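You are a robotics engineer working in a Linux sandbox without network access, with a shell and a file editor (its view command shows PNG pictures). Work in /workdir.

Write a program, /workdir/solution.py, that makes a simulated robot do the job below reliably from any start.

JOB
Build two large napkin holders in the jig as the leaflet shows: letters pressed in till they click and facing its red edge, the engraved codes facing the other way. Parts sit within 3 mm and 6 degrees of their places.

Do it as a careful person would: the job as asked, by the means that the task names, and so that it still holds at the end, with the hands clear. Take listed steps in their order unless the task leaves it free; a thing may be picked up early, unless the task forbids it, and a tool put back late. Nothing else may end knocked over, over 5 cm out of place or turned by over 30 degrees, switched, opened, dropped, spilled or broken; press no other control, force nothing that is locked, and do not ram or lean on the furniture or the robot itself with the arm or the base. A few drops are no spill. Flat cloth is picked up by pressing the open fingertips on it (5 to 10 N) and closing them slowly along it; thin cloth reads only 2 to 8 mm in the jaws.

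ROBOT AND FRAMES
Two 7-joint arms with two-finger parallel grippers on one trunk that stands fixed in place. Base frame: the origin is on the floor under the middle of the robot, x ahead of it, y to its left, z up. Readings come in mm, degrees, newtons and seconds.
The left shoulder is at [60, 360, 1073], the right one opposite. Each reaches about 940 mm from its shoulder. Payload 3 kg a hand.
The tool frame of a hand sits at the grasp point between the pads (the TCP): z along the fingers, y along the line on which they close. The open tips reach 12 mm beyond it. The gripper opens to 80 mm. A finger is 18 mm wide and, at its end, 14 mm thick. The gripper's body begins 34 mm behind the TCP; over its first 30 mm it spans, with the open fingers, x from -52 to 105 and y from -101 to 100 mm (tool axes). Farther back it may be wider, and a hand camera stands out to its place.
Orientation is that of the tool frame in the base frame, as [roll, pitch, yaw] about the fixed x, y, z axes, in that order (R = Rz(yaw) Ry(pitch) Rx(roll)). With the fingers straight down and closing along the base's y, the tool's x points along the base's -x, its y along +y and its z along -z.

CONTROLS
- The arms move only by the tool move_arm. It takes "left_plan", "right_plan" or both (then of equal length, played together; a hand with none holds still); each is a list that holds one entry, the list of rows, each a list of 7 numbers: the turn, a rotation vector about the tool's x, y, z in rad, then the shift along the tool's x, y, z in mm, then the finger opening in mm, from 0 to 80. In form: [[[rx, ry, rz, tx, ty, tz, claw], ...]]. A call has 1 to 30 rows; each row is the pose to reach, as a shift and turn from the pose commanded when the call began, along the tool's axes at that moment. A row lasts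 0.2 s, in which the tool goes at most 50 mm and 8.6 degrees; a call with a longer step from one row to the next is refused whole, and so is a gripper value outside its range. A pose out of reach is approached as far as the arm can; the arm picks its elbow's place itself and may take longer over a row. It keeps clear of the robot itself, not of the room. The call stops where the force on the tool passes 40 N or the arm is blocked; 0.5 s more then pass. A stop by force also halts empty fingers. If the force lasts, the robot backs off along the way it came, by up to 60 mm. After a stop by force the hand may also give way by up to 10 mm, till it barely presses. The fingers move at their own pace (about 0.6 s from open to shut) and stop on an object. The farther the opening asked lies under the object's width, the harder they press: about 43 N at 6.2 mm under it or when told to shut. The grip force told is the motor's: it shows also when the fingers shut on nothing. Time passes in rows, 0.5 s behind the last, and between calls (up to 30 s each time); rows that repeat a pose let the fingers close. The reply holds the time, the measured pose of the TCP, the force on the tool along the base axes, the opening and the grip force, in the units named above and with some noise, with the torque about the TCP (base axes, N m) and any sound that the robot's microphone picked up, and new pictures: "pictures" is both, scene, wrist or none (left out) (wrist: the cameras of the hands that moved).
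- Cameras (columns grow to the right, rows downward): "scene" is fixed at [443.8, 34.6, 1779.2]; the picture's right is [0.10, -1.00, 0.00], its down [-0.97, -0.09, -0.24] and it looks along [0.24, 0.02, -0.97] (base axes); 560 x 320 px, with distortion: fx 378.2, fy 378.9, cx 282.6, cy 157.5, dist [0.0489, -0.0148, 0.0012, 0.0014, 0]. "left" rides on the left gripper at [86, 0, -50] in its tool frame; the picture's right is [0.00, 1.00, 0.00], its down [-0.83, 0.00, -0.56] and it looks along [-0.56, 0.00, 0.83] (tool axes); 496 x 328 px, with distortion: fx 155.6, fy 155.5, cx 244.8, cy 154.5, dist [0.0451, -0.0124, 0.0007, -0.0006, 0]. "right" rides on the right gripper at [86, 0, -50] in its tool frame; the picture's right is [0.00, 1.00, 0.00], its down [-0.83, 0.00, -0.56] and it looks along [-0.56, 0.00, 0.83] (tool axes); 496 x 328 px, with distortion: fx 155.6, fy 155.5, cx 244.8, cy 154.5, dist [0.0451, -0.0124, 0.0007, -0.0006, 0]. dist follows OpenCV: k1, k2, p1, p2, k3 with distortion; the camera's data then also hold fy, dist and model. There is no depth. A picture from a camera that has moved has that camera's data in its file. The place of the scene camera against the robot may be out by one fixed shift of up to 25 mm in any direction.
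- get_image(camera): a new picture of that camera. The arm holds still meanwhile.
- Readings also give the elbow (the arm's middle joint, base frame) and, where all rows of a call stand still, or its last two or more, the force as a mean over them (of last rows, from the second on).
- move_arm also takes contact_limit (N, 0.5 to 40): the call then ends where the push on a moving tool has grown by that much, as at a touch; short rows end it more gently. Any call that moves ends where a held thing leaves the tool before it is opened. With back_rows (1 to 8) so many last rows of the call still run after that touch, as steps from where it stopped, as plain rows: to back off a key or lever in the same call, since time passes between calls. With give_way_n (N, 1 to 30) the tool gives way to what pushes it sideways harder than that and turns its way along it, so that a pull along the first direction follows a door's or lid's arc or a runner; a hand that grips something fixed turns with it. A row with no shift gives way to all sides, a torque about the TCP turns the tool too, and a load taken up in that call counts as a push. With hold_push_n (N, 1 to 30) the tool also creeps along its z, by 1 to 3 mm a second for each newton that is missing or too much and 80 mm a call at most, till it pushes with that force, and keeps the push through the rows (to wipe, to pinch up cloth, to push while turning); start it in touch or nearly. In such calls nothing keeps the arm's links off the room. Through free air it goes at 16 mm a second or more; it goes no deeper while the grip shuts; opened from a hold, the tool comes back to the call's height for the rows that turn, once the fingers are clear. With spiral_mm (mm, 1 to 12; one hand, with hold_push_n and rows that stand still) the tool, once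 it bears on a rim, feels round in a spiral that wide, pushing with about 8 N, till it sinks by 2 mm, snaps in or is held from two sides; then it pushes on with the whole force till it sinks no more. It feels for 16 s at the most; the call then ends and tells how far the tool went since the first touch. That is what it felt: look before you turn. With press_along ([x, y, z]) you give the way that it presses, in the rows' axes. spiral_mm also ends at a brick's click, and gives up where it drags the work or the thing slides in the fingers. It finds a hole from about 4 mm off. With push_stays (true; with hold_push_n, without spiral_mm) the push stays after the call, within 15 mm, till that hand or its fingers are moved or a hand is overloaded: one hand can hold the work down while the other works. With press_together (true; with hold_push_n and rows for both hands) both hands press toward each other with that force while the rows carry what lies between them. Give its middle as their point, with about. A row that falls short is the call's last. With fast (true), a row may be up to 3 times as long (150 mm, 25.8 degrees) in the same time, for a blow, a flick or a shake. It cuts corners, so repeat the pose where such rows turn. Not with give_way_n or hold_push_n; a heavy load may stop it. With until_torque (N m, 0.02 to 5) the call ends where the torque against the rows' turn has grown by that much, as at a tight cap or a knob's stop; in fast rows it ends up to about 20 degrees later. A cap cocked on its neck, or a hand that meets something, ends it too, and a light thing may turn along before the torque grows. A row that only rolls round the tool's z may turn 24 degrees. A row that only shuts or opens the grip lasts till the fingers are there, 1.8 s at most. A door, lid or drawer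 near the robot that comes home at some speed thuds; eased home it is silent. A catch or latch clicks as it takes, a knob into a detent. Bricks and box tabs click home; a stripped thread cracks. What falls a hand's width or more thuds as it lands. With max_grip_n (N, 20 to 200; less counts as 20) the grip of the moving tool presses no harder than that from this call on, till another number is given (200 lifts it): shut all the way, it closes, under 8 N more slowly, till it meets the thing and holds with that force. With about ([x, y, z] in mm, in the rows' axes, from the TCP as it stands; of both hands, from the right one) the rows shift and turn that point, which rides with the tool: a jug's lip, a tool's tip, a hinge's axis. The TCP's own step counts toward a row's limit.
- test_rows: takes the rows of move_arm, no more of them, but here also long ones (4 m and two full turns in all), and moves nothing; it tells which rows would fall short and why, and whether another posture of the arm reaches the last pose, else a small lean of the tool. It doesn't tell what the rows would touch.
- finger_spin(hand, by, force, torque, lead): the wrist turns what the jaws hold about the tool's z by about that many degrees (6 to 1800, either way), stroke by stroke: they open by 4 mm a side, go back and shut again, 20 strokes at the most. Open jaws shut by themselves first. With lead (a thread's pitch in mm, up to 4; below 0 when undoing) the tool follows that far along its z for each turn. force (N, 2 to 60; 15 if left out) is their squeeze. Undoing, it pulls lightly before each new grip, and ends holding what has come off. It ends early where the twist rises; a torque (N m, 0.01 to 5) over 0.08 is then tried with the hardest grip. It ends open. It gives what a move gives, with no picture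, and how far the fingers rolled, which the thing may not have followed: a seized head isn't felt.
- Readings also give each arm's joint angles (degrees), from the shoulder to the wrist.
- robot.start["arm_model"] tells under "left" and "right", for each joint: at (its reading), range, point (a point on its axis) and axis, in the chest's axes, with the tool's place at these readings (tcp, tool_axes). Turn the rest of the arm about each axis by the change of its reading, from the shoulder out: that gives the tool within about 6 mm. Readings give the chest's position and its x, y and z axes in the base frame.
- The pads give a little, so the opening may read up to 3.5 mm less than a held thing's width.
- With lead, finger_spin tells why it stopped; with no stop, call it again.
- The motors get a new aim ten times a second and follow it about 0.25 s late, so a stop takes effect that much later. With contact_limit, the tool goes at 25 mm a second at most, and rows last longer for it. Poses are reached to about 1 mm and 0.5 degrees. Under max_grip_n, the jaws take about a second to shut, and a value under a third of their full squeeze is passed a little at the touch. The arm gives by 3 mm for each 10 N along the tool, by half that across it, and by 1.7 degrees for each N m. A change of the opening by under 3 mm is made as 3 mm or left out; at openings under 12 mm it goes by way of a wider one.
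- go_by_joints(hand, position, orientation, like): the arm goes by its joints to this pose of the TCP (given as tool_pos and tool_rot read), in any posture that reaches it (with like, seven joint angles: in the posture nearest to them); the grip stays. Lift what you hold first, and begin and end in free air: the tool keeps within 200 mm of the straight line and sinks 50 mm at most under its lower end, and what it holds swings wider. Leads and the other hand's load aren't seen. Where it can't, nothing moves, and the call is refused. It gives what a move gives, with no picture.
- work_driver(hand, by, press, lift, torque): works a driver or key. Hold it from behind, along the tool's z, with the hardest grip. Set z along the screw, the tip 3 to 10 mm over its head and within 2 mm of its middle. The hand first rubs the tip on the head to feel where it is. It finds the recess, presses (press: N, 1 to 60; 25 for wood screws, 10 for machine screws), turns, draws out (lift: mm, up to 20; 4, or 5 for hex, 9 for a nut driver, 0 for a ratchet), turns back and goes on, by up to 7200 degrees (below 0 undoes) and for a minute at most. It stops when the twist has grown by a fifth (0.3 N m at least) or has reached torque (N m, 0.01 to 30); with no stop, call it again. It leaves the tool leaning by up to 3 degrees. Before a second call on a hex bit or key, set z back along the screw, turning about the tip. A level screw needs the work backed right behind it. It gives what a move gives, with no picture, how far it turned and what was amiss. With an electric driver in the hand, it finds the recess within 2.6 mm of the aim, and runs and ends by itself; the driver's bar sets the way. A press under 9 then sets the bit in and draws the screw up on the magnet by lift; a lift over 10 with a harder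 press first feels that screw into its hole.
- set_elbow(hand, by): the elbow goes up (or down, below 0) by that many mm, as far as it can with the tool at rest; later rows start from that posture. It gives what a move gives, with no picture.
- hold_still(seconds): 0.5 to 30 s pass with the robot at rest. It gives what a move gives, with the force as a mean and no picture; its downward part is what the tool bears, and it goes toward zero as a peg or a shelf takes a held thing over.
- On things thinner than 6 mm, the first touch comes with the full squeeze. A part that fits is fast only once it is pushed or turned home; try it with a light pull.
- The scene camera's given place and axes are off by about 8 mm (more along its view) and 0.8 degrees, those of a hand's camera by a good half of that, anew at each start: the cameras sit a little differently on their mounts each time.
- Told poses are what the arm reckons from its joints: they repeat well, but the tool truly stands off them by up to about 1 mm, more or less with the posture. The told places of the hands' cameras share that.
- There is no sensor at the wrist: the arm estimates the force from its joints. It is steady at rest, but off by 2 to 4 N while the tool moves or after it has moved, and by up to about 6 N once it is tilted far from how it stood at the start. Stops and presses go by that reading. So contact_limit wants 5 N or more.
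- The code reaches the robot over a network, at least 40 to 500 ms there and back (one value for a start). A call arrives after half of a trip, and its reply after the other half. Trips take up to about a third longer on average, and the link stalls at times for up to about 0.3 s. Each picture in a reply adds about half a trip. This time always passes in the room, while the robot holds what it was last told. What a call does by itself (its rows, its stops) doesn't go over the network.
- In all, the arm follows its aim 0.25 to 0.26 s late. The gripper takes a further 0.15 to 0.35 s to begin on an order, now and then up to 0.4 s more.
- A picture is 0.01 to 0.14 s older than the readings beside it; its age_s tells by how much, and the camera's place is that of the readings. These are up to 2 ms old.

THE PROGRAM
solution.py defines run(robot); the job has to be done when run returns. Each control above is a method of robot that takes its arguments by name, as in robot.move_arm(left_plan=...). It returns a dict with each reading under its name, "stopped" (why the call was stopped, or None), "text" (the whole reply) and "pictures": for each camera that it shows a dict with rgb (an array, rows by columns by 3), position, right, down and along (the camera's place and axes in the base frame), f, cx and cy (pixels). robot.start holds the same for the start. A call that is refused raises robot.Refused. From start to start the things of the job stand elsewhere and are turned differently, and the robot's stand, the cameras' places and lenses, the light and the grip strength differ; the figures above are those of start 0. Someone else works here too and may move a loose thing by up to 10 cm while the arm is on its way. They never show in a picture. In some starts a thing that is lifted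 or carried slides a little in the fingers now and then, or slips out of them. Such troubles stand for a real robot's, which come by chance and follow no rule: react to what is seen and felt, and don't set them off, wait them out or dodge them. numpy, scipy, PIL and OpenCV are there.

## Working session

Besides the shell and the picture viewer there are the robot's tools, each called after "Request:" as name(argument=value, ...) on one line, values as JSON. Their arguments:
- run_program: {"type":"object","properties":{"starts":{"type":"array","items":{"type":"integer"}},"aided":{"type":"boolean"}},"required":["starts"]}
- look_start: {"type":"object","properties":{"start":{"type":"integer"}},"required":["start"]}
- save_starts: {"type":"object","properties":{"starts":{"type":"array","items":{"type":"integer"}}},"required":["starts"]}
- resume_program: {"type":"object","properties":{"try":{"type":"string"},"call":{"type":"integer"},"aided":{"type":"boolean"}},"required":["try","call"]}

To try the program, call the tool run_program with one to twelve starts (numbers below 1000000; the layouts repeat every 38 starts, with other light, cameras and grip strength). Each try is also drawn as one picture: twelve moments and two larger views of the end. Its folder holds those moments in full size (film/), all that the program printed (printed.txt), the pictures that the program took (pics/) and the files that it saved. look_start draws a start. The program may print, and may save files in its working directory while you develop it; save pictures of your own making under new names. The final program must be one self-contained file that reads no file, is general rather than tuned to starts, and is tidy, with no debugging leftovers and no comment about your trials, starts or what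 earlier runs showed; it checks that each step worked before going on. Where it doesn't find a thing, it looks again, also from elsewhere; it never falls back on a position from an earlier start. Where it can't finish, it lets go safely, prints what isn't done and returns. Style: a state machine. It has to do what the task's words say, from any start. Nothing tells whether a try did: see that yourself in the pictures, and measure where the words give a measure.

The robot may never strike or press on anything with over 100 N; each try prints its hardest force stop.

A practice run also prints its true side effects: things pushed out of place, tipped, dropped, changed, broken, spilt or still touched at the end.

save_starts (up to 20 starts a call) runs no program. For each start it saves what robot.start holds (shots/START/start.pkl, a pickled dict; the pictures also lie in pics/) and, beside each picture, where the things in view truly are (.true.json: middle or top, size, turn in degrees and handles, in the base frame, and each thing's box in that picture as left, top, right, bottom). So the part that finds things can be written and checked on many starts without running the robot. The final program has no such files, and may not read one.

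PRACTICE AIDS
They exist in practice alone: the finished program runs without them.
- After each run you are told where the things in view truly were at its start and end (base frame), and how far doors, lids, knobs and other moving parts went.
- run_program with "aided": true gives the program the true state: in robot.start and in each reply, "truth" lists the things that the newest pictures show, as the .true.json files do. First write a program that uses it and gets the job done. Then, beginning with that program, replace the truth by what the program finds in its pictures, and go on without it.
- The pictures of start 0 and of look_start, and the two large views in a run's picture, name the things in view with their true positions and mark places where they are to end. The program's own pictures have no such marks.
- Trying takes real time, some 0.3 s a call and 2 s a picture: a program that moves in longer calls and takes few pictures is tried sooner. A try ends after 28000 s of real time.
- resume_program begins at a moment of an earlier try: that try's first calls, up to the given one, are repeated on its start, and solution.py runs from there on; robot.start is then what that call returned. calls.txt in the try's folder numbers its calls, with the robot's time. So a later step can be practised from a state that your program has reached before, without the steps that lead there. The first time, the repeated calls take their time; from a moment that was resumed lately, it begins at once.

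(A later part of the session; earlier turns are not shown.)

```bash
cd /workdir; cat src/5_plates.py
```

```text
# ---------------------------------------------------------------- the plates

BASE = shift(0, SHOULDER, -THICKNESS / 2)       # the line on which a plate stands


def above_foot(points, _):
    return points[:, 1] > SHOULDER + 4


def between_pads(held):
    """The nearest pose in the hand at which a plate lies flat between the pads."""
    side = np.sign(held[1, 2])
    pose = aligned(held, 2, np.array([0, side, 0]))
    pose[1, 3] = side * THICKNESS / 2
    return pose


class Plate(Part):
    """A plate, whose face is the side that ends toward the red edge. Its slots are at `slot_v`.

    From the block on the helper's side, the helper lifts it by a tab and hands it to the arm."""

    def __init__(self, kit, name, shape, slot_v):
        self.block, self.slot_v = kit.other.place(315, 22.5, 51.3), slot_v
        super().__init__(kit, name, shape, self.block, kit.foot)

    @property
    def seat(self):
        return levelled(self.kit.foot.pose) @ shift(0, self.slot_v - THICKNESS / 2, -SHOULDER) @ UPRIGHT

    def stands(self, view):
        """Whether the view from above shows the plate in its slots. If so, its pose is noted."""
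        view = view.balanced()
        fits = [Fit(self.shape, [view], self.leaning(self.seat, lean), (1.5, 0.7, 1, 3, 3, 1.5), 6, above_foot, ()) for lean in (-4, 0, 4)]
        fit = max(fits, key=lambda fit: fit.share)
        u, v, w = apply(inv(self.seat) @ fit.pose, (0, PLATE_TOP, 0)) - (0, PLATE_TOP, 0)
        note('stands', self.name, u, v, w, fit.share)
        if fit.share < 0.5 or abs(u) > 8 or not -10 < v < 11:
            return False
        self.pose = self.leaning(self.seat, np.degrees(w / (PLATE_TOP - SHOULDER)))
        return True

    def lean(self, pose):
        """How far the plate's top leans toward the red edge."""
        return to_vector(inv(self.seat) @ pose)[0]

    def leaning(self, pose, degrees):
        return pose @ BASE @ turn('x', degrees - self.lean(pose)) @ inv(BASE)

    def by_top(self, depth, outward=48.0):
        """The arm's pose with its fingers astride the plate's top."""
        return shift(self.out * outward, PLATE_TOP - depth, -THICKNESS / 2) @ inv(UPRIGHT) @ self.arm.hand(90, 0, 35)

    def find(self):
        self.arm.park()
        self.accept(self.sight(self.helper, 140, tilt=25), 0.45)

    def take(self):
        giver, upper = self.helper, levelled(self.pose @ self.upside)
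        tab = apply(self.upside, (-self.out * SLOT_U, 0, 0))[0]

        def pose_at(tilt, clear=-0.8):
            return by_corner(upper @ shift(tab, SHOULDER - clear, -9) @ giver.hand(0, tilt), 1)

        tilt = giver.least_tilt(pose_at)
        if not self.face_down:
            self.await_plate(False)
        giver.grip(TAB_WIDTH + 11)
        giver.travel(pose_at(tilt, 7), 880)
        giver.settle(pose_at(tilt, 4), 0.6)
        giver.lean(pose_at(tilt))
        giver.seize(self, upper @ self.upside, TAB_WIDTH)
        giver.move(raised(giver.aim, 20))

    def turning_place(self):
        return self.kit.other.place(120, -75, 165)

    def meeting(self, backward):
        """The plate's pose as it changes hands. One that lay face down is then backward, and stands on a corner."""
        if backward:
            place = shift(600, -self.out * 40, self.kit.jig[2, 3] + 200) @ AHEAD @ turn('z', self.out * 15)
            return place @ UPRIGHT @ turn('z', -self.out * 45) @ self.shape.flip
        return self.kit.place(45, -55, 145) @ UPRIGHT

    def await_plate(self, backward):
        arm, ready = self.arm, self.meeting(backward) @ self.by_top(12) @ shift(0, 0, -110)
        if gap(arm.aim, ready)[0] > 1:
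            arm.grip(30)
            if backward:
                arm.repose(ready[:3, 3] + (0, arm.sign * 160, 0), ready, WRIST_ROUND)
            arm.travel(ready)

    def measure_hold(self, holder, viewer):
        fit = self.fit(viewer.look(), holder.pose @ holder.held)
        note('held', desc(inv(holder.pose @ holder.held) @ fit.pose), fit.share, fit.holes)
        holder.held = inv(holder.pose) @ fit.pose

    def hand_over(self):
        arm, giver = self.arm, self.helper
        self.measure_hold(giver, giver)
        backward = giver.held[2, 2] > 0
        if not giver.turned_up:
            giver.rise(890)
            giver.swing(self.turning_place(), up=True)
        self.await_plate(backward)
        offer = self.meeting(backward) @ inv(giver.held)
        giver.move(at_height(offer, 885), offer)
        self.measure_hold(giver, giver)
        plate = giver.pose @ giver.held
        arm.move(plate @ self.by_top(12) @ shift(0, 0, -30))
        arm.move(plate @ self.by_top(12), step=15)
        arm.seize(self, plate, THICKNESS)
        giver.release(40, Status.HELD)
        giver.move(giver.aim @ shift(0, 0, -70))
        self.measure_hold(arm, giver)
        arm.held = between_pads(arm.held)
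        if backward:
            giver.move(shift(-30, giver.sign * 160) @ giver.aim)
            self.turn_round(250)

    def turn_round(self, height):
        """Turns the face of the held plate toward the robot, at that height over the rack."""
        arm = self.arm
        arm.by_steps([self.kit.place(300, -130, height) @ arm.hand(180 + 90 * way, 0, -35 * way) for way in (1, 0, -1)], WRIST_LEANING)
        arm.move(self.hover(height - 82, self.out * 170))

    def tipped(self, tilt):
        """The plate in its slots, with its top tipped toward the robot."""
        tabs = shift(0, TAB_END, -THICKNESS / 2)
        return self.seat @ tabs @ turn('x', tilt) @ inv(tabs)

    def hover(self, height, across=0.0, behind=0.0, tilt=None):
        """The arm's pose with the held plate that high over its slots, tipped as far as the arm's reach asks for."""
        def pose_at(t):
            return self.seat @ shift(across, height, -behind) @ inv(self.seat) @ self.tipped(t) @ inv(self.arm.held)

        return pose_at(self.arm.least_tilt(pose_at, 0, LONGEST_STRETCH - 3) if tilt is None else tilt)

    def install(self):
        arm = self.arm
        if self.helper.load is self:
            self.hand_over()
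        self.line_up()
        for across, behind in (1.6, 1.3) * AROUND[:21 if self.failures else 9]:
            seat = self.hover(0, across, behind)
            arm.move(raised(seat, 15))
            arm.settle(raised(seat, 13), 0.5, apply(arm.held, (0, TAB_END, 0)))
            height = (arm.lean(raised(seat, 3.5), 2.5) - seat)[2, 3]
            if height < 7.2:
                height = (arm.lean(raised(seat, -3), 2.5) - seat)[2, 3]
            note('insert', across, behind, desc(inv(self.seat) @ arm.pose @ arm.held), arm.force)
            if -2.2 < height < 3.5 + abs(self.lean(seat @ arm.held)) / 4:
                break
        else:
            raise Failed('its tabs did not find their slots')
        arm.lean(raised(seat, height))
        arm.release(14, Status.LOST)
        arm.move(self.in_reach(self.hover(height, across, behind, 0)), step=3)
        arm.move(arm.aim @ shift(0, 0, -50))
        if not self.stands(self.kit.overhead()):
            raise Failed('it does not stand in its slots')
        self.status = Status.FITTED

    def in_reach(self, pose):
        """The pose, with the fingers tipped away from the robot as far as the arm's reach asks for."""
        def pose_at(tilt):
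            return placed(turn('y', -tilt) @ pose, pose[:3, 3])

        return pose_at(self.arm.least_tilt(pose_at, 0, LONGEST_STRETCH - 3))

    def straighten(self):
        """Sets the standing plate upright between the nearly shut fingers."""
        arm = self.arm
        astride = self.in_reach(self.leaning(self.pose, 0) @ self.by_top(0, 58))
        arm.grip(30)
        arm.travel(astride @ shift(0, 0, -40), 930)
        arm.settle(astride, 0.5)
        for opening in (20, 13, 8.5, 8.5, 30):
            arm.grip(opening)
        arm.move(astride @ shift(0, 0, -50))

    def recheck(self):
        if gap(self.pose, self.seat)[0] < 160 and self.stands(self.kit.overhead()):
            self.status = Status.FITTED

    def homes(self):
        return [self.block, self.block @ self.shape.flip]

    def sites(self):
        return ([(self.site(u, TAB_END + 3, 0), TAB_WIDTH, 0) for u in (-SLOT_U, SLOT_U)]
                + [(self.site(u, v), THICKNESS, 2) for u, v in ((-48, 46), (0, 46), (48, 46), (-65, 5), (65, 5), (0, -38))])

    def entries(self, grasp):
        """The arm can take the plate to its slots, and the helper can hand it over if it holds it as it would at the block."""
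        if grasp.arm is self.arm:
            return [(self.tipped(tilt), tilt / 2) for tilt in (0, 4, 8)]
        tool = inv(grasp.held)
        if tool[0, 3] * self.out < 0 and tool[1, 3] < SHOULDER and tool[1, 0] > 0.85 and tool[1, 2] > -0.3:
            return [(raised(self.turning_place(), -25) @ self.helper.hand() @ grasp.held, 10 * (tool[2, 2] > 0))]
        return []


class DrilledPlate(Plate):
    """The front plate. While a character is pressed in, the helper backs it at the v of `backstop`."""

    def __init__(self, kit):
        super().__init__(kit, 'drilled plate', DRILLED, -SLOT_V)
        self.backstop, self.backed = THICKNESS / 2 - SLOT_V + 0.5, False

    def fit(self, view, guess):
        near = shift(0, 0, -THICKNESS * (view.facing(DRILLED, guess) < 0))
        return Fit(DRILLED, [view], view.match_holes(DRILLED.holes, guess @ near, 15, FREE) @ inv(near), FREE, 2.5)

    def line_up(self):
        """Brings the plate over its slots, where the helper sees it together with the foot."""
        arm, foot = self.arm, self.kit.foot.pose
        arm.move(self.hover(70))
        view = self.kit.watch()
        seen = Fit(FOOT, [view], view.search(FOOT, foot, 8)[0][1], (0.4, 0.4, 1, 5, 5, 3))
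        arm.move(self.hover(16))
        fit = self.fit(self.helper.look(), arm.pose @ arm.held)
        note('plate', desc(inv(arm.pose @ arm.held) @ fit.pose), fit.share, fit.holes, 'foot', desc(inv(foot) @ seen.pose), seen.share)
        error = to_vector(inv(arm.pose @ arm.held) @ shift(*(foot - seen.pose)[:3, 3]) @ fit.pose)
        arm.held = arm.held @ from_vector(error * (0, 0, 1, 1, 1, 0))

    def open_holes(self):
        return DRILLED.holes[[hole for c in self.kit.characters if c.status is not Status.FITTED for hole in c.glyph.holes]]

    def see(self, view, leans=(-2, 0.5, 3), behind=0.0):
        """The standing plate as this view of the arm's camera shows it, sought at these leans."""
        view, holes = view.balanced(), self.open_holes()
        height = 0.4 if len(holes) > 4 and not behind else 0.02
        spread = (1, 0.7, 1, 2, 2, 2) if len(holes) == len(DRILLED.holes) else (1, 0.5, 0.15, 1.5, height, 1.5)
        fits = []
        for lean in leans:
            guess = self.leaning(self.pose @ shift(0, 0, -behind), lean)
            guess = Fit(DRILLED, [view], guess, (1, 0.02, 0.02, 1, 0.02, 1), 10, above_foot, holes[:0]).pose
            fits.append(Fit(DRILLED, [view], guess, spread, 4, above_foot, holes))
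        fit = max(fits, key=lambda fit: fit.share + fit.holes / 10)
        note('plate', to_vector(inv(self.kit.pocket @ shift(0, -SLOT_V - THICKNESS / 2, FOOT_THICKNESS - SHOULDER) @ UPRIGHT) @ fit.pose), fit.holes, fit.share)
        if fit.share < 0.3:
            self.status = Status.LOST
            raise Failed('the plate is not seen in its slots')
        return fit.pose

    def backing(self):
        """The helper's pose with its open fingers astride the plate's inner top corner, the rear one against the plate."""
        pocket = self.kit.pocket
        u = apply(inv(pocket), self.pose[:3, 3])[0]
        corner = pocket @ shift(u - self.out * 67, self.backstop, FOOT_THICKNESS - SHOULDER + 46.5)
        return corner @ turn('xz', (42, -self.out * 67)) @ turn('xz', (180, 90)) @ shift(0, self.out * 4.9, -12)

    def way_in(self):
        """The helper's poses from where it stands by up to the plate."""
        backing = self.backing()
        return shift(0, self.out * 120, 90) @ backing, shift(0, self.out * 25, 45) @ backing, backing @ shift(0, 0, -20)

    def stand_by(self):
        helper, standby = self.helper, self.way_in()[0]
        if gap(helper.aim, standby)[0] > 20:
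            park((self.arm, helper))
            helper.grip(28)
            helper.repose(helper.staging, standby, WRIST_INWARD)
            helper.move(at_height(standby, 980), standby)

    def back(self):
        """Sets the helper's fingers astride the plate, so that it stands upright and can be pushed on."""
        helper, self.backed = self.helper, True
        first, before = len(self.open_holes()) == len(DRILLED.holes), self.lean(self.pose)
        helper.move(*self.way_in()[1:])
        helper.move(self.backing(), step=5)
        helper.grip(13)
        for _ in range(2):
            self.pose = self.see(self.arm.look(), (-1, 1.5))
            lean = self.lean(self.pose)
            if not first and -1.2 < lean < max(1.3, before + 0.7):
                break
            self.backstop += 1.65 * np.clip(lean - 0.3, -2, 2.5) if abs(lean) > 0.7 else -1.0
            helper.move(self.backing(), step=1)
            if lean > 0.7:
                break

    def free(self):
        if self.backed:
            self.helper.grip(28)
            self.helper.move(*self.way_in()[::-1])
            self.backed = False


class EngravedPlate(Plate):
    """The rear plate. It waits upright in a rack, with its code toward the robot."""

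    def __init__(self, kit):
        super().__init__(kit, 'engraved plate', ENGRAVED, SLOT_V)
        self.home = self.pose = kit.place(315, -110.5 - THICKNESS / 2, 56) @ UPRIGHT @ ENGRAVED.flip
        self.needs, self.racked = kit.front, True

    def homes(self):
        return [self.home] if self.racked else super().homes()

    def fit(self, view, guess):
        return Fit(SHADED, [view], guess, FREE, 10)

    def fit_in_rack(self):
        arm, views = self.arm, []
        for outward, tilt in ((25, 35), (-25, 25)):
            place = self.home @ ENGRAVED.flip @ inv(UPRIGHT) @ shift(self.out * outward, 0, 10)
            arm.travel(arm.over(place, 180, 0, tilt), 0 if views else TRAVEL_HEIGHT)
            views.append(arm.look())
        return Fit(SHADED, views, Fit(SHADED, views, self.home, FREE, 10).pose, FREE, 6)

    def find(self):
        park((self.arm, self.helper))
        self.kit.foot.measure_seat()
        if not self.racked:
            return super().find()
        self.accept(self.fit_in_rack(), 0.4)

    def take(self):
        """Lifts the plate out of its rack and turns its code away."""
        if not self.racked:
            return super().take()
        arm, grasp = self.arm, self.pose @ self.by_top(8)
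        arm.grip(30)
        arm.rise(980)
        arm.repose(raised(grasp, 140)[:3, 3], grasp, WRIST_ROUND)
        arm.move(grasp @ shift(0, 0, -40))
        arm.settle(grasp, 0.5)
        arm.seize(self, self.pose, THICKNESS)
        arm.held = inv(self.by_top(8))
        arm.move(raised(arm.aim, 30), step=10)
        arm.move(raised(arm.aim, 35))
        self.turn_round(212)

    def line_up(self):
        """Shows the plate to the helper over the one in front, to see whether it has slid, and lowers it behind that."""
        arm = self.arm
        if apply(inv(self.seat), arm.aim[:3, 3])[2] > 30:
            arm.move(self.hover(130, 0, -75))
        arm.move(self.hover(130))
        view = self.kit.watch(175, 88, 0)
        fit = max((Fit(SHADED, [view], arm.pose @ arm.held @ turn('z', roll), (0.5, 0.5, 5, 5, 5, 1), 10) for roll in (0, -7, 7)), key=lambda fit: fit.share)
        error = to_vector(inv(arm.pose @ arm.held) @ fit.pose) * (0, 0, 1, 1, 1, 0)
        note('rear', desc(inv(arm.pose @ arm.held) @ fit.pose), fit.share)
        if fit.share > 0.5 and (np.abs(error[2:5]) > (1.8, 2, 3)).any():
            arm.held = arm.held @ from_vector(error)

    def recheck(self):
        """Unless the plate has dropped back into its rack, it has to wait on the block from now on."""
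        super().recheck()
        if self.status is Status.LOST and self.racked:
            fit = self.fit_in_rack()
            note('rack', desc(inv(self.home) @ fit.pose), fit.share)
            if fit.share > 0.4 and gap(self.home, fit.pose)[0] < 20:
                self.pose, self.status = fit.pose, Status.WAITING
            else:
                self.racked = False

    def signs(self, pose, views):
        """The code shows as a rough patch."""
        patch = apply(pose, [[(u, v, -THICKNESS) for u in range(-24, 25, 3)] for v in range(-30, 16, 3)])
        lights = [view.sample(view.light, patch) for view in views if view.facing(self.shape, pose) < -0.3]
        return sum(np.median(np.abs(np.diff(light))) / (light.mean() + 0.01) - 0.04 for light in lights)
```

```bash
cd /workdir; cat src/6_chars.py
```

```text
# ---------------------------------------------------------------- the characters

@dataclass(frozen=True)
class Glyph:
    """`tray` is its place as (outward, v) in the jig's frame, `seat` its place on the plate and
    `holes` numbers its two holes, the upper one first. `pinch` is the grip for Arm.pinch and
    `width` its width.

    There is no room for a finger between two characters. So one that goes in `beside` the one
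    before it is pinched just under its face, hung in its holes, with its top and its right side
    ahead by the angles `askew`, and then pressed home with a fingertip.

    One that lies too near the standing plate for the hand is first `moved` along its rails."""
    name: str
    shape: Shape
    tray: tuple
    seat: tuple
    holes: tuple
    pinch: tuple
    width: float
    askew: tuple
    beside: bool
    moved: tuple = ()

    @property
    def digit(self):
        return self.pinch[3] < 0

    @property
    def pins(self):
        """Where the pins stand on the back."""
        return DRILLED.holes[list(self.holes)] - (*self.seat, THICKNESS)


GLYPHS = (
    Glyph('first 8', DIGIT_8, (105, -197.5), (-23.12, -20.84), (4, 5), (0, 8.8, 4.6, -28), 19.25, (0.5, 0), False),
    Glyph('5', DIGIT_5, (157, -197.5), (-0.73, -20.9), (6, 7), (-0.5, 12.6, 1.9, -24), 18.8, (1.5, 3.5), True),
    Glyph('last 8', DIGIT_8, (53, -197.5), (21.9, -20.84), (8, 9), (0, 7.7, 3.3, -28), 19.25, (1, 3), True),
    Glyph('K', LETTER_K, (141, -129.5), (-20.32, 24.74), (0, 1), (-3.95, -6.4, 4.5, 9), 26.7, (1, 0), False),
    Glyph('N', LETTER_N, (69, -129.5), (19.27, 24.47), (2, 3), (0, -2, 2.4, 7), 38.55, (1.5, 1.5), True, (8.2, -11.5)),
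)
TRIES = (                       # offsets at which the pins are tried on the holes
    (0, 0.2), (0, -1.0), (0, 1.4), (0, -2.2), (0, 2.6), (0, -3.4), (1.2, 0.2), (-1.2, 0.2))
WIGGLE = (1, 1, 1, -1, -1, -1, 1, 1, -1, -1, 0)
LIGHT_GRIP = 20


class Character(Part):
    grip_force, tries_per_grip, give = LIGHT_GRIP, 1, 10

    def __init__(self, kit, glyph):
        self.glyph, self.plate = glyph, kit.front
        self.rails = kit.place(*glyph.tray, TRAY_TOP)
        self.pin = shift(*glyph.pins[0] - (0, 0, PIN_LENGTH / 2))
        self.gripped = None
        super().__init__(kit, glyph.name, glyph.shape, self.rails @ shift(*glyph.moved), kit.front)
        self.body = np.vstack([self.body, glyph.pins - (0, 0, PIN_LENGTH)])
        if glyph.moved:
            self.pose, self.status = self.rails, Status.ASTRAY

    @property
    def seat(self):
        return self.plate.pose @ shift(*self.glyph.seat, THICKNESS)

    @property
    def due(self):
        before = self.kit.characters[GLYPHS.index(self.glyph) - 1]
        return super().due and (not self.glyph.beside or before.status in (Status.FITTED, Status.LEFT))

    def turning_place(self):
        return self.kit.place(100, -150, 62)

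    def find(self):
        arm, shape = self.arm, self.shape
        self.plate.stand_by()
        pinch = arm.pinch(*self.glyph.pinch)
        camera = apply(pinch, arm.camera[:3, 3])
        arm.grip(0)
        place, views = self.home, []
        for spot in ((0, 32, 62), (0, 75, 62)) if self.glyph.digit else ((0, 0, 125), (0, 45, 115)):
            arm.travel(place @ shift(*(spot - camera)) @ pinch, 0 if views or arm.aim[2, 3] < 870 else 870)
            views.append(arm.look())
            if len(views) == 1:
                guesses = [place] + [pose for _, pose in views[0].search(shape, place, 12, range(-24, 25, 6), 2.0)[:2]]
                place = max((Fit(shape, views, guess, FLAT) for guess in guesses), key=lambda fit: fit.share).pose
        self.accept(Fit(shape, views, place, LYING[:5] + (2,)), 0.6)
        if gap(self.home, self.pose)[0] > 7 or gap(self.home, self.pose)[1] > 10:
            self.status = Status.ASTRAY
            raise Failed('it does not lie on its rails')

    def take(self):
        """Feels the height of the face, and pinches the character from its rails."""
        arm, glyph = self.arm, self.glyph
        _, v, _, tilt = glyph.pinch
        pinch = arm.pinch(*glyph.pinch)
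        place = arm.touch(levelled(self.pose), 0 if glyph.digit else v, tilt)
        arm.grip(glyph.width + (17 if self.shape is LETTER_K else 11))
        arm.move(raised(place, 8) @ pinch)
        arm.settle(place @ pinch, (0.35, 0.35, 0.2))
        arm.grip(glyph.width - 0.55)
        error = to_vector(pinch @ inv(arm.pose) @ place)
        note('grip', error)
        arm.seize(self, place, glyph.width)
        arm.held = self.gripped = inv(pinch) @ shift(0, *error[4:])
        arm.move(raised(arm.aim, 30), step=15)

    def measure_hold(self, view):
        """Checks that the character is still near where it was gripped, and notes where it is."""
        arm = self.arm
        pose = arm.pose @ self.gripped
        if self.glyph.digit:
            pin = pose @ self.pin @ turn('x', -90)
            quality, seen = view.search(PIN, pin, 5, (0,), 5.0)[0]
            error = to_vector(inv(pose) @ seen @ inv(pin) @ pose)
            good, held = quality > 0.4 and np.abs(error).max() < 1.3, shift(error[3], 0, error[5])
        else:
            fit = Fit(self.shape, [view], pose, FLAT, 10)
            quality, error = fit.share, to_vector(inv(pose) @ fit.pose)
            slid = np.abs(error).max() > 1.3
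            good, held = quality > (0.6 if slid else 0.3) and np.abs(error).max() < 6, from_vector(error * (0, 0, slid, 1, slid, 0))
        note('in hand', error[2:], quality, arm.opening)
        if not good:
            raise Failed('it has slid in the fingers')
        arm.held = self.gripped @ held

    def presented(self, w, u=0.0, v=0.0, roll=0.0, tuck=0.0):
        """The arm's pose with the held character's face that far from the plate at its upper pin."""
        pitch, yaw = self.glyph.askew
        plate = self.plate.leaning(self.plate.pose, min(self.plate.lean(self.plate.pose), 1.0))
        place = placed(plate, apply(self.seat, (u, v, w - THICKNESS))) @ turn('z', roll)
        return place @ self.pin @ turn('xy', (tuck - pitch, yaw)) @ inv(self.pin) @ inv(self.arm.held)

    def install(self):
        """Takes the held character to the plate and presses it in till it clicks."""
        arm, plate = self.arm, self.plate
        arm.swing(self.turning_place(), up=True)
        arm.move(self.presented(70))
        plate.pose = plate.see(arm.look())
        arm.move(self.presented(50))
        plate.back()
        clicks = arm.clicks
        for u, v in TRIES:
            arm.move(self.presented(30), step=8)
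            view = arm.look()
            self.measure_hold(view)
            plate.pose = plate.see(view, (-0.5, 1.5))
            arm.settle(self.presented(12.5, u, v), 0.3)
            note('before', u, v, truths(arm)[-1:])
            rest = arm.force
            arm.lean(self.presented(8.5, u, v), 1)
            if self.probe(u, v, rest):
                break
            arm.move(self.presented(14, u, v), step=3)
        else:
            raise Failed('its pins did not find their holes')
        if self.glyph.beside:
            self.press_home(rest)
        else:
            arm.grip(0)
            self.push(lambda w: self.presented(w, u, v), 5, rest, 26)
        if arm.clicks == clicks:
            raise Failed('it did not click')
        if arm.load:
            arm.release(self.glyph.width + 9, Status.FITTED)
        self.pose, self.status = self.seat, Status.FITTED
        self.back_off()

    def probe(self, u, v, rest):
        """Pushes the held character lightly, and wiggles it where it sticks. True if it is then deep enough to
        stay in its holes. A digit is also tipped till its lower pin is as deep as the upper."""
        arm, digit, w, wiggled = self.arm, self.glyph.digit, 6.0, False
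        for _ in range(4):
            arm.lean(self.presented(w, u, v), 1)
            force = (rest - arm.force)[0]
            plate = self.plate.see(arm.look(), (-2, 0), 0.5)
            depth = apply(inv(plate) @ arm.pose @ arm.held, (*self.pin[:2, 3], 0))[2]
            note('hang', w, 'force', force, 'kin', apply(inv(self.plate.pose) @ arm.pose @ arm.held, (*self.pin[:2, 3], 0))[2], 'depth', depth)
            if depth < 7.2 or force > 4 and (wiggled or not 7.6 < depth < (8.5 if digit else 9.5)):
                break
            if force > 4:
                wiggled = arm.play([self.presented(w, u, v, way * (1.5 if digit else 0.8)) for way in WIGGLE])
            else:
                w -= min(depth - 6, 2.5)
        if digit and depth < 7.6:
            arm.play([self.presented(w - 0.5, u, v, way, min(k / 2, 3)) for k, way in enumerate(WIGGLE)])
            if globals().get('TUCKLOOK'): note('tuck', (rest - arm.force)[0], arm.look().idx)
        return depth < (7.6 if digit else 8.2)

    def press_home(self, rest):
        """Lets go of the hung character and at once presses on it with the right fingertip."""
        arm, digit = self.arm, self.glyph.digit
        opening, clicks = self.glyph.width + 4.5, arm.clicks
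        tips = shift(2, 2.5 * digit, -THICKNESS) @ turn('y', 4) @ arm.pinch(-opening / 2 - 13, 0, 0, -33 if digit else 5)

        def pose_at(w, way=0):
            return self.seat @ shift(2.5 * way, way, w) @ tips

        back = self.drawn_back(12, (9 if digit else -9, 0, 12))
        arm.unload(Status.LOST)
        arm.play([arm.aim, *line(arm.aim, back, 3), back, *line(back, pose_at(12)), pose_at(12), pose_at(7), pose_at(5.5)], opening)
        self.push(pose_at, 4, rest, 24)
        for way in (1, -1):
            if arm.clicks == clicks:
                arm.lean(pose_at(9), 3)
                arm.lean(pose_at(3.5), 2)
                arm.lean(pose_at(3.5, way), 1)
                self.push(lambda w: pose_at(w, way), 2, rest, 25)

    def push(self, pose_at, start, rest, limit):
        """Goes toward the plate step by step, till a click or that force, and back.
        Meanwhile the helper comes forward as far as the push bends it back, which keeps the plate upright."""
        arm, helper, clicks = self.arm, self.helper, self.arm.clicks
        backing, sag, ahead = helper.aim, helper.pose - helper.aim, self.kit.jig[:3, 1]
        trace = []  # note
        for w in np.arange(start, -14, -1.5):
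            bent = np.clip((helper.pose - helper.aim - sag)[:3, 3] @ ahead, 0, 5)
            moved = arm.play_with(helper, [pose_at(w)] * 3, [shift(*-bent * ahead) @ backing] * 3)
            trace.append('%.0f' % (rest - arm.force)[0])  # note
            if not moved or arm.clicks > clicks or (rest - arm.force)[0] > limit:
                break
        note('push', *trace, 'w', w, 'click' * (arm.clicks > clicks), arm.stopped or '', 'bent %.1f' % bent)
        if globals().get('PUSHLOOK'): note('pushed', [(t['centre'], t['yaw'], t['tilt']) for t in arm.look().truth if 'drilled' in t['name'] and abs(t['centre'][1] - self.plate.pose[1, 3]) < 30], self.plate.pose[:3, 3].round(1))
        arm.play_with(helper, spaced(arm.aim, pose_at(5.5), 5), spaced(helper.aim, backing, 5))

    def drawn_back(self, w, point=(0, 0, 0)):
        """The arm's pose, moved away from the plate till that point of the tool is at least that far from it."""
        plate, aim = self.plate.pose, self.arm.aim
        return shift(*plate[:3, 2] * max(w - apply(inv(plate) @ aim, point)[2], 0)) @ aim

    def back_off(self):
        """Takes both hands away from the plate and turns the arm's hand down again."""
        arm = self.arm
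        if not arm.turned_up:
            return super().back_off()
        arm.move(self.drawn_back(28), step=3)
        arm.move(self.drawn_back(55))
        self.plate.free()
        arm.move(self.drawn_back(80))
        note('end', truths(arm))
        arm.swing(self.turning_place(), up=False)

    def signs(self, pose, views):
        """The pins are redder than the places that mirror them."""
        pins = np.array([pin + (u, v, -w) for pin in self.glyph.pins for u, v in oval(0, 0, 0.6, 0.6)[::3] for w in (1.5, 2.5, 3.5)])
        total = 0.0
        for view in views:
            if self.shape is DIGIT_8 and view.facing(self.shape, pose) < 0.25:
                red, _, light = view.hues()
                here, mirror = view.sample(np.clip(red, 0, 0.3) * np.clip(light / 0.15 - 1, 0, 1), apply(pose, [pins, pins * (-1, 1, 1)]))
                total += (here.mean() - mirror.mean() - 0.025) / 4
        return total

    def sites(self):
        """A digit can be gripped across any way, a letter only along or across its strokes."""
        found = [(self.site(0, 0), THICKNESS, 8)]
        angles = dict.fromkeys(range(0, 180, 15) if self.glyph.digit else (75, 105), 8 if self.shape is DIGIT_8 else 14)
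        for angle, cost in {**angles, 0: 6 if self.shape is LETTER_K else 2, 90: 0}.items():
            turned = apply(turn('z', -angle), self.shape.points)
            across = turned[np.abs(turned[:, 1]) < 9, 0]
            u, v, _ = apply(turn('z', angle), ((across.max() + across.min()) / 2, 0, 0))
            found.append((self.site(u, v, angle), np.ptp(across), cost))
        return found

    def remaining(self, poses):
        """A character can also be stood on its side."""
        slant, askew = np.degrees(np.arcsin(np.clip(np.abs(poses[:, 2, [2, 1]]), 0, 1))).T
        return np.where((slant < 9) & (askew < 13), 53 + slant / 2 + askew / 3, super().remaining(poses))
```

```bash
cd /workdir; cat src/3_arm.py
```

```text
# ---------------------------------------------------------------- the arms

class Failed(Exception):
    """A step did not work."""


class Unreached(Failed):
    """The joints did not allow a move."""


AHEAD = turn('z', -90)          # a frame in which v points away from the robot
TRAVEL_HEIGHT = 905.0
LONGEST_STRETCH = 715.0
WRIST_DOWN = np.array((20, 15, 0, 120, 0, 55, -120))            # postures, as joint angles
WRIST_AHEAD = np.array((30, 25, -5, 125, -135, 45, -20))
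WRIST_INWARD = np.array((15, 0, 0, 135, 65, 35, 75))
WRIST_ROUND = np.array((45, 35, -38, 110, -20, 52, 110))
WRIST_LEANING = np.array((10, 20, -5, 115, 45, 55, -115))
SWING = ((0, 0, 0), (65, -35, 35), (50, 0, 55), (30, 0, 72), (0, 0, 75))     # from down to ahead: heading, yaw, tilt
WOBBLE = [shift(*(2.0 * (1 - k / 17) * np.array([np.cos(2.1 * k), np.sin(2.1 * k), (-1) ** k]))) for k in range(18)]


def by_corner(pose, side):
    """The tool's pose that puts a corner of the fingertips, toward the camera (1) or away from it (-1), at `pose`."""
    return pose @ shift(-9 * side, 0, -12)


def spaced(start, end, count):
    """Evenly spaced poses after `start`, up to `end`."""
    vector = to_vector(inv(start) @ end)
    return [start @ from_vector(vector * k / count) for k in range(1, count + 1)]


def line(start, end, step=45.0, angle=8.0):
    distance, degrees = gap(start, end)
    return spaced(start, end, max(1, int(np.ceil(max(distance / step, degrees / angle)))))


class Arm:
    """One arm. `aim` is the pose last commanded and `pose` the one last measured.
    `load` is the part in the hand and `held` its pose in the tool's frame."""

    def __init__(self, robot, side):
        self.robot, self.side = robot, side
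        self.sign = 1 if side == 'left' else -1
        self.chest, self.model = shift(*robot.start['chest position']), robot.start['arm_model'][side]
        self.shoulder = apply(self.chest, self.model['point'][0])
        self.mount, self.white = np.eye(4), np.ones(3, np.float32)
        self.claw, self.clicks = 80.0, 0
        self.load = self.held = None
        self.staging = (560, self.sign * 220, 1010)
        self.parking = shift(430, self.sign * 370, 1000) @ AHEAD @ self.hand(45)
        self.read(robot.start)
        self.aim = self.pose
        self.camera = inv(self.pose) @ camera_pose(robot.start['pictures'][side])

    def read(self, reply, aim=None):
        self.pose = shift(*reply[f'{self.side}_tool_pos']) @ turn('xyz', reply[f'{self.side}_tool_rot'])
        self.force = np.array(reply[f'{self.side}_ft_force'])
        self.opening = reply[f'{self.side}_gripper_width']
        self.joints = np.array(reply[f'{self.side}_joint angles'])
        self.reply, self.stopped = reply, reply['stopped']
        self.aim = self.pose if self.stopped else aim
        self.clicks += 'snap' in reply['text']
        if self.load and (self.opening < 2 or 'left the tool' in reply['text']):
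            self.unload(Status.LOST)
            raise Failed(f'it slipped out of the {self.side} hand')

    # ------------------------------------------------------------ poses

    def hand(self, yaw=0.0, tilt=0.0, lean=0.0):
        """An orientation in a frame with w up. At zero the fingers point down and close along u,
        with the camera toward v. Yaw turns the camera outward, lean tips the fingers inward and
        tilt tips them toward v."""
        return turn('zyx', (self.sign * yaw, -self.sign * lean, tilt)) @ turn('xz', (180, 90))

    def pinch(self, u, v, depth, tilt):
        """The tool's pose on a face: closing along u, its lowest edge at (u, v) and that deep."""
        return by_corner(shift(u, v, -depth) @ self.hand(0, tilt), 1 if tilt < 0 else -1)

    def attitude(self, pose):
        """How far the fingers are swung from straight down, as a rotation vector, and the yaw."""
        swing = unit(np.array([pose[1, 2], -pose[0, 2], 0])) * np.degrees(np.arccos(np.clip(-pose[2, 2], -1, 1)))
        yaw = self.sign * heading(from_vector(np.r_[-swing, 0, 0, 0]) @ pose)
        return np.r_[swing, (yaw + 55) % 360 - 55]

    def stretch(self, pose):
        """The distance from the shoulder to the wrist at this pose."""
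        to_wrist = (self.shoulder - pose[:3, 3]) @ pose[:3, :3] + (0, 0, 207)
        return np.hypot(to_wrist[2], np.hypot(*to_wrist[:2]) - 88)

    def bend(self, pose):
        """How far the wrist is bent down from the forearm at this pose, with the elbow up."""
        reach, stretch = apply(pose, (0, 0, -207)) - self.shoulder, np.clip(self.stretch(pose), 100, LONGEST_STRETCH)
        dip = np.arctan2(-reach[2], np.hypot(*reach[:2])) + np.arccos((393 ** 2 + stretch ** 2 - 327 ** 2) / (2 * 393 * stretch))
        return np.degrees(np.arctan2(-pose[2, 2], pose[:2, 2] @ unit(reach[:2])) - dip) - 14

    def forward(self, joints):
        """The tool's pose at these joint angles."""
        pose, tool = self.chest, shift(*self.model['tcp'])
        tool[:3, :3] = np.transpose(self.model['tool_axes'])
        for point, axis, angle in zip(np.array(self.model['point']), np.array(self.model['axis']), joints - self.model['at']):
            pose = pose @ shift(*point) @ from_vector(np.r_[axis * angle, 0, 0, 0]) @ shift(*-point)
        return pose @ tool

    def solve_joints(self, pose, posture):
        """The joint angles nearest to the posture that give the pose."""
        low, high = np.transpose(self.model['range']) + ((2,), (-2,))
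        return least_squares(lambda q: np.r_[to_vector(inv(pose) @ self.forward(q)) * (3, 3, 3, 1, 1, 1), 0.003 * (q - posture)],
                             np.clip(posture, low + 1, high - 1), bounds=(low, high), max_nfev=60).x

    def least_tilt(self, pose_at, start=0.0, limit=LONGEST_STRETCH - 10):
        """The smallest tilt from `start` on at which the arm reaches `pose_at(tilt)`."""
        for tilt in np.arange(start, max(start + 5, 70), 0.5):
            if self.stretch(pose_at(tilt)) <= limit:
                return tilt
        raise Failed(f'the {self.side} arm cannot reach that far')

    def facing(self, place, distance, yaw=0.0, tilt=0.0, lean=0.0, aside=0.0):
        """A pose from which the camera sees the place beside the fingers, or by an angle aside of there."""
        x, y, z = apply(turn('x', aside), (0.33 * distance, 0, -0.95 * distance))
        return place @ self.hand(yaw, tilt, lean) @ shift(x - 86, y, z + 50)

    def over(self, place, distance=130.0, yaw=0.0, tilt=20.0, lean=0.0):
        """Like `facing`, with more tilt where the reach asks for it."""
        tilt = self.least_tilt(lambda t: self.facing(place, distance, yaw, t, lean), tilt, LONGEST_STRETCH - 20)
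        return self.facing(place, distance, yaw, tilt, lean)

    @property
    def turned_up(self):
        """Whether the wrist is turned over, so that the fingers can point ahead."""
        return self.joints[4] < -75 and self.aim[0, 2] > 0.7 and self.aim[2, 0] > 0.4

    # ------------------------------------------------------------ motions

    def plan(self, poses):
        vectors = [to_vector(inv(self.aim) @ pose) for pose in poses]
        return {f'{self.side}_plan': [[[float(x) for x in (*np.radians(v[:3]), *v[3:], self.claw)] for v in vectors]]}

    def reaches(self, *targets):
        """Whether the joints allow a sweep through these poses."""
        poses = [pose for a, b in zip((self.aim,) + targets, targets) for pose in self.sweep(b, a)[::-4][::-1]]
        text = self.robot.test_rows(**self.plan(poses))['text']  # note
        if 'every row is in reach' not in text: note('unreached', len(targets), self.attitude(targets[-1]).round(), extra(text)[:110])
        return 'every row is in reach' in text  # note
        return 'every row is in reach' in self.robot.test_rows(**self.plan(poses))['text']

    def play(self, poses, claw=None, **options):
        """Goes through the poses. False if something stopped the arm."""
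        self.claw = self.claw if claw is None else claw
        for k in range(0, len(poses), 20):
            self.read(self.robot.move_arm(**self.plan(poses[k:k + 20]), **options), poses[k:k + 20][-1])
            if self.stopped:
                return False
        return True

    def play_with(self, other, poses, others):
        """Goes through the poses while the other arm goes through its own."""
        moved = self.play(poses, **other.plan(others))
        other.read(self.reply, others[-1])
        return moved

    def move(self, *targets, step=45.0, angle=8.0):
        """Goes through free air, and checks that it got there."""
        for _ in range(2):
            poses = [p for a, b in zip((self.aim,) + targets, targets) for p in line(a, b, step, angle)]
            if not self.play(poses + poses[-1:]):
                raise Failed(f'the {self.side} arm was stopped ({self.stopped})')
            distance, degrees = gap(self.aim, self.pose)
            if distance < 6 and degrees < 2:
                return
            note('off', to_vector(inv(self.aim) @ self.pose))
            self.aim, targets = self.pose, targets[-1:]
        raise Unreached(f'the {self.side} arm did not get to its pose')

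    def sweep(self, target, start=None):
        """Poses that lead straight to the target and turn the way round that the wrist allows."""
        a, b = (np.r_[self.attitude(pose), pose[:3, 3]] for pose in (self.aim if start is None else start, target))
        count = int(max(np.linalg.norm((b - a)[:3]) + abs(b[3] - a[3]), np.linalg.norm((b - a)[4:]) / 5.5) / 8) + 1
        steps = [a + (b - a) * k / count for k in range(1, count)]
        return [from_vector(np.r_[x[:3], x[4:]]) @ AHEAD @ self.hand(x[3]) for x in steps] + [target]

    def rise(self, height):
        if self.aim[2, 3] < height - 1:
            self.move(at_height(self.aim, height))

    def travel(self, target, height=TRAVEL_HEIGHT, **pace):
        """Goes up, across and down."""
        self.rise(height)
        self.move(*self.sweep(at_height(target, max(height, target[2, 3]))), **pace)
        if target[2, 3] < height:
            self.move(target)

    def by_joints(self, pose, posture):
        """Goes to the pose by the joints, in the posture nearest to that one. False if there is no way."""
        angles = Rotation.from_matrix(pose[:3, :3]).as_euler('xyz', degrees=True)
        try:
            reply = self.robot.go_by_joints(hand=self.side, position=pose[:3, 3].tolist(), orientation=angles.tolist(),
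                                            like=self.solve_joints(pose, posture).tolist())
        except self.robot.Refused as e:
            note('refused', desc(pose), e)
            return False
        self.read(reply, pose)
        note('joints', self.side, self.joints.round(), '%.1f' % self.robot.dt)
        if self.stopped:
            raise Failed(f'the {self.side} arm was stopped ({self.stopped})')
        return True

    def repose(self, point, orientation, posture):
        """Goes to a point in free air, and there by the joints to that orientation and posture."""
        for x, outward, z in ((0, 0, 0), (-20, 30, 20), (20, -30, 30), (0, 60, 50)):
            spot = np.add(point, (x, self.sign * outward, z))
            with suppress(Unreached):
                self.move(placed(self.aim, spot))
            if self.by_joints(placed(orientation, spot), posture):
                return
        raise Failed(f'the {self.side} wrist found no way to turn over')

    def by_steps(self, poses, posture):
        """Turns the wrist through poses at one place to a posture, in steps so short that the fingers stay near it."""
        self.move(*self.sweep(poses[0]))
        postures = np.linspace(self.joints, posture, len(poses))
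        if not all(self.by_joints(pose, posture) for pose, posture in zip(poses[1:], postures[1:])):
            self.repose(raised(self.aim, 110)[:3, 3], poses[-1], posture)

    def swing(self, place, up):
        """Turns the fingers from down to ahead, or back."""
        poses = [place @ turn('z', self.sign * outward) @ self.hand(yaw, tilt) for outward, yaw, tilt in SWING]
        self.by_steps(poses if up else poses[::-1], WRIST_AHEAD if up else WRIST_DOWN - (0, 0, 0, 0, 0, 0, 45))

    def turn_up(self):
        if not self.turned_up:
            self.repose(self.staging, AHEAD @ self.hand(0, 70), WRIST_AHEAD)

    def park(self):
        """Takes the arm out of the way, in its plain posture."""
        if gap(self.aim, self.parking)[0] > 1:
            with suppress(Unreached):
                self.rise(960)
                if self.turned_up:
                    self.move(shift(*self.staging) @ AHEAD @ self.hand(0, 70))
            self.repose(self.staging, self.parking, WRIST_DOWN)
            self.move(self.parking)

    def stand_off(self):
        """Takes the arm so far out that the other can work on its side."""
        far = shift(-130, self.sign * 240, 90) @ self.parking
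        if gap(self.aim, far)[0] > 1:
            self.park()
            self.move(far)

    def lean(self, target, step=1.5, **options):
        """Goes toward a target that lies a little inside something. Gives the pose at which it rests."""
        self.play(line(self.aim, target, step, 2.0) + [target] * 2, **options)
        return self.pose

    def wobble(self, target):
        """Goes to the target in fading wobbles, which free the joints of their friction."""
        self.move(*[target @ offset for offset in WOBBLE])

    def settle(self, target, tolerance=0.35, point=(0, 0, 0)):
        """Brings a point of the tool's frame to rest where the target has it.
        The error that is left after a wobble is the arm's sag, and goes into `aim`."""
        for k in range(6):
            self.wobble(target)
            error = apply(self.pose, point) - apply(target, point)
            if gap(self.pose, target)[1] > 0.7:
                self.aim = self.pose
            elif (np.abs(error) < tolerance).all():
                break
            else:
                self.aim = shift(*error / (k + 1)) @ self.aim

    def touch(self, place, v, tilt):
        """The pose of a level face, at the height at which the shut fingertips feel it."""
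        tips = self.pinch(0, v, 0, tilt)
        self.move(raised(place, 3) @ tips)
        for depth in (2.5, 4.5, 6.5):
            felt = at_height(place, (self.lean(raised(place, -depth) @ tips, 1) @ inv(tips))[2, 3])
            note('touch', (felt - place)[2, 3], self.force)
            if (felt - place)[2, 3] > 1.3 - depth:
                break
        self.move(raised(felt, 8) @ tips)
        return felt

    # ------------------------------------------------------------ the fingers and the camera

    def grip(self, opening, force=200):
        """Opens or shuts the fingers."""
        self.play([self.aim] * 3, opening, max_grip_n=force)

    def seize(self, part, pose, width, slack=0.0):
        """Shuts the fingers on the part at that pose, and checks that they hold something of that width."""
        before = self.claw
        self.grip(0, part.grip_force)
        note('seize', part.name, self.opening, width)
        if not width - 3.5 - slack < self.opening < width + 2 + slack:
            self.grip(min(max(before, width + 8), 80))
            raise Failed(f'the {self.side} hand did not get hold of it')
        self.load, self.held = part, inv(self.pose) @ pose
        part.status = Status.HELD

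    def unload(self, status):
        self.load.pose, self.load.status = self.pose @ self.held, status
        self.load = None

    def release(self, opening, status):
        """Lets go of the load, which then has that status."""
        self.unload(status)
        self.grip(min(opening, 80))

    def look(self):
        """Comes to rest and takes a picture."""
        self.play([self.aim], pictures='wrist')
        return View(self.reply['pictures'][self.side], self.pose @ self.camera, self.mount, self.white, self.pose, self.opening)


def park(arms):
    """Parks the arms, first the one that is most in the other's way."""
    for arm in sorted(arms, key=lambda arm: arm.sign * arm.aim[1, 3] - 300 * arm.turned_up):
        arm.park()
```

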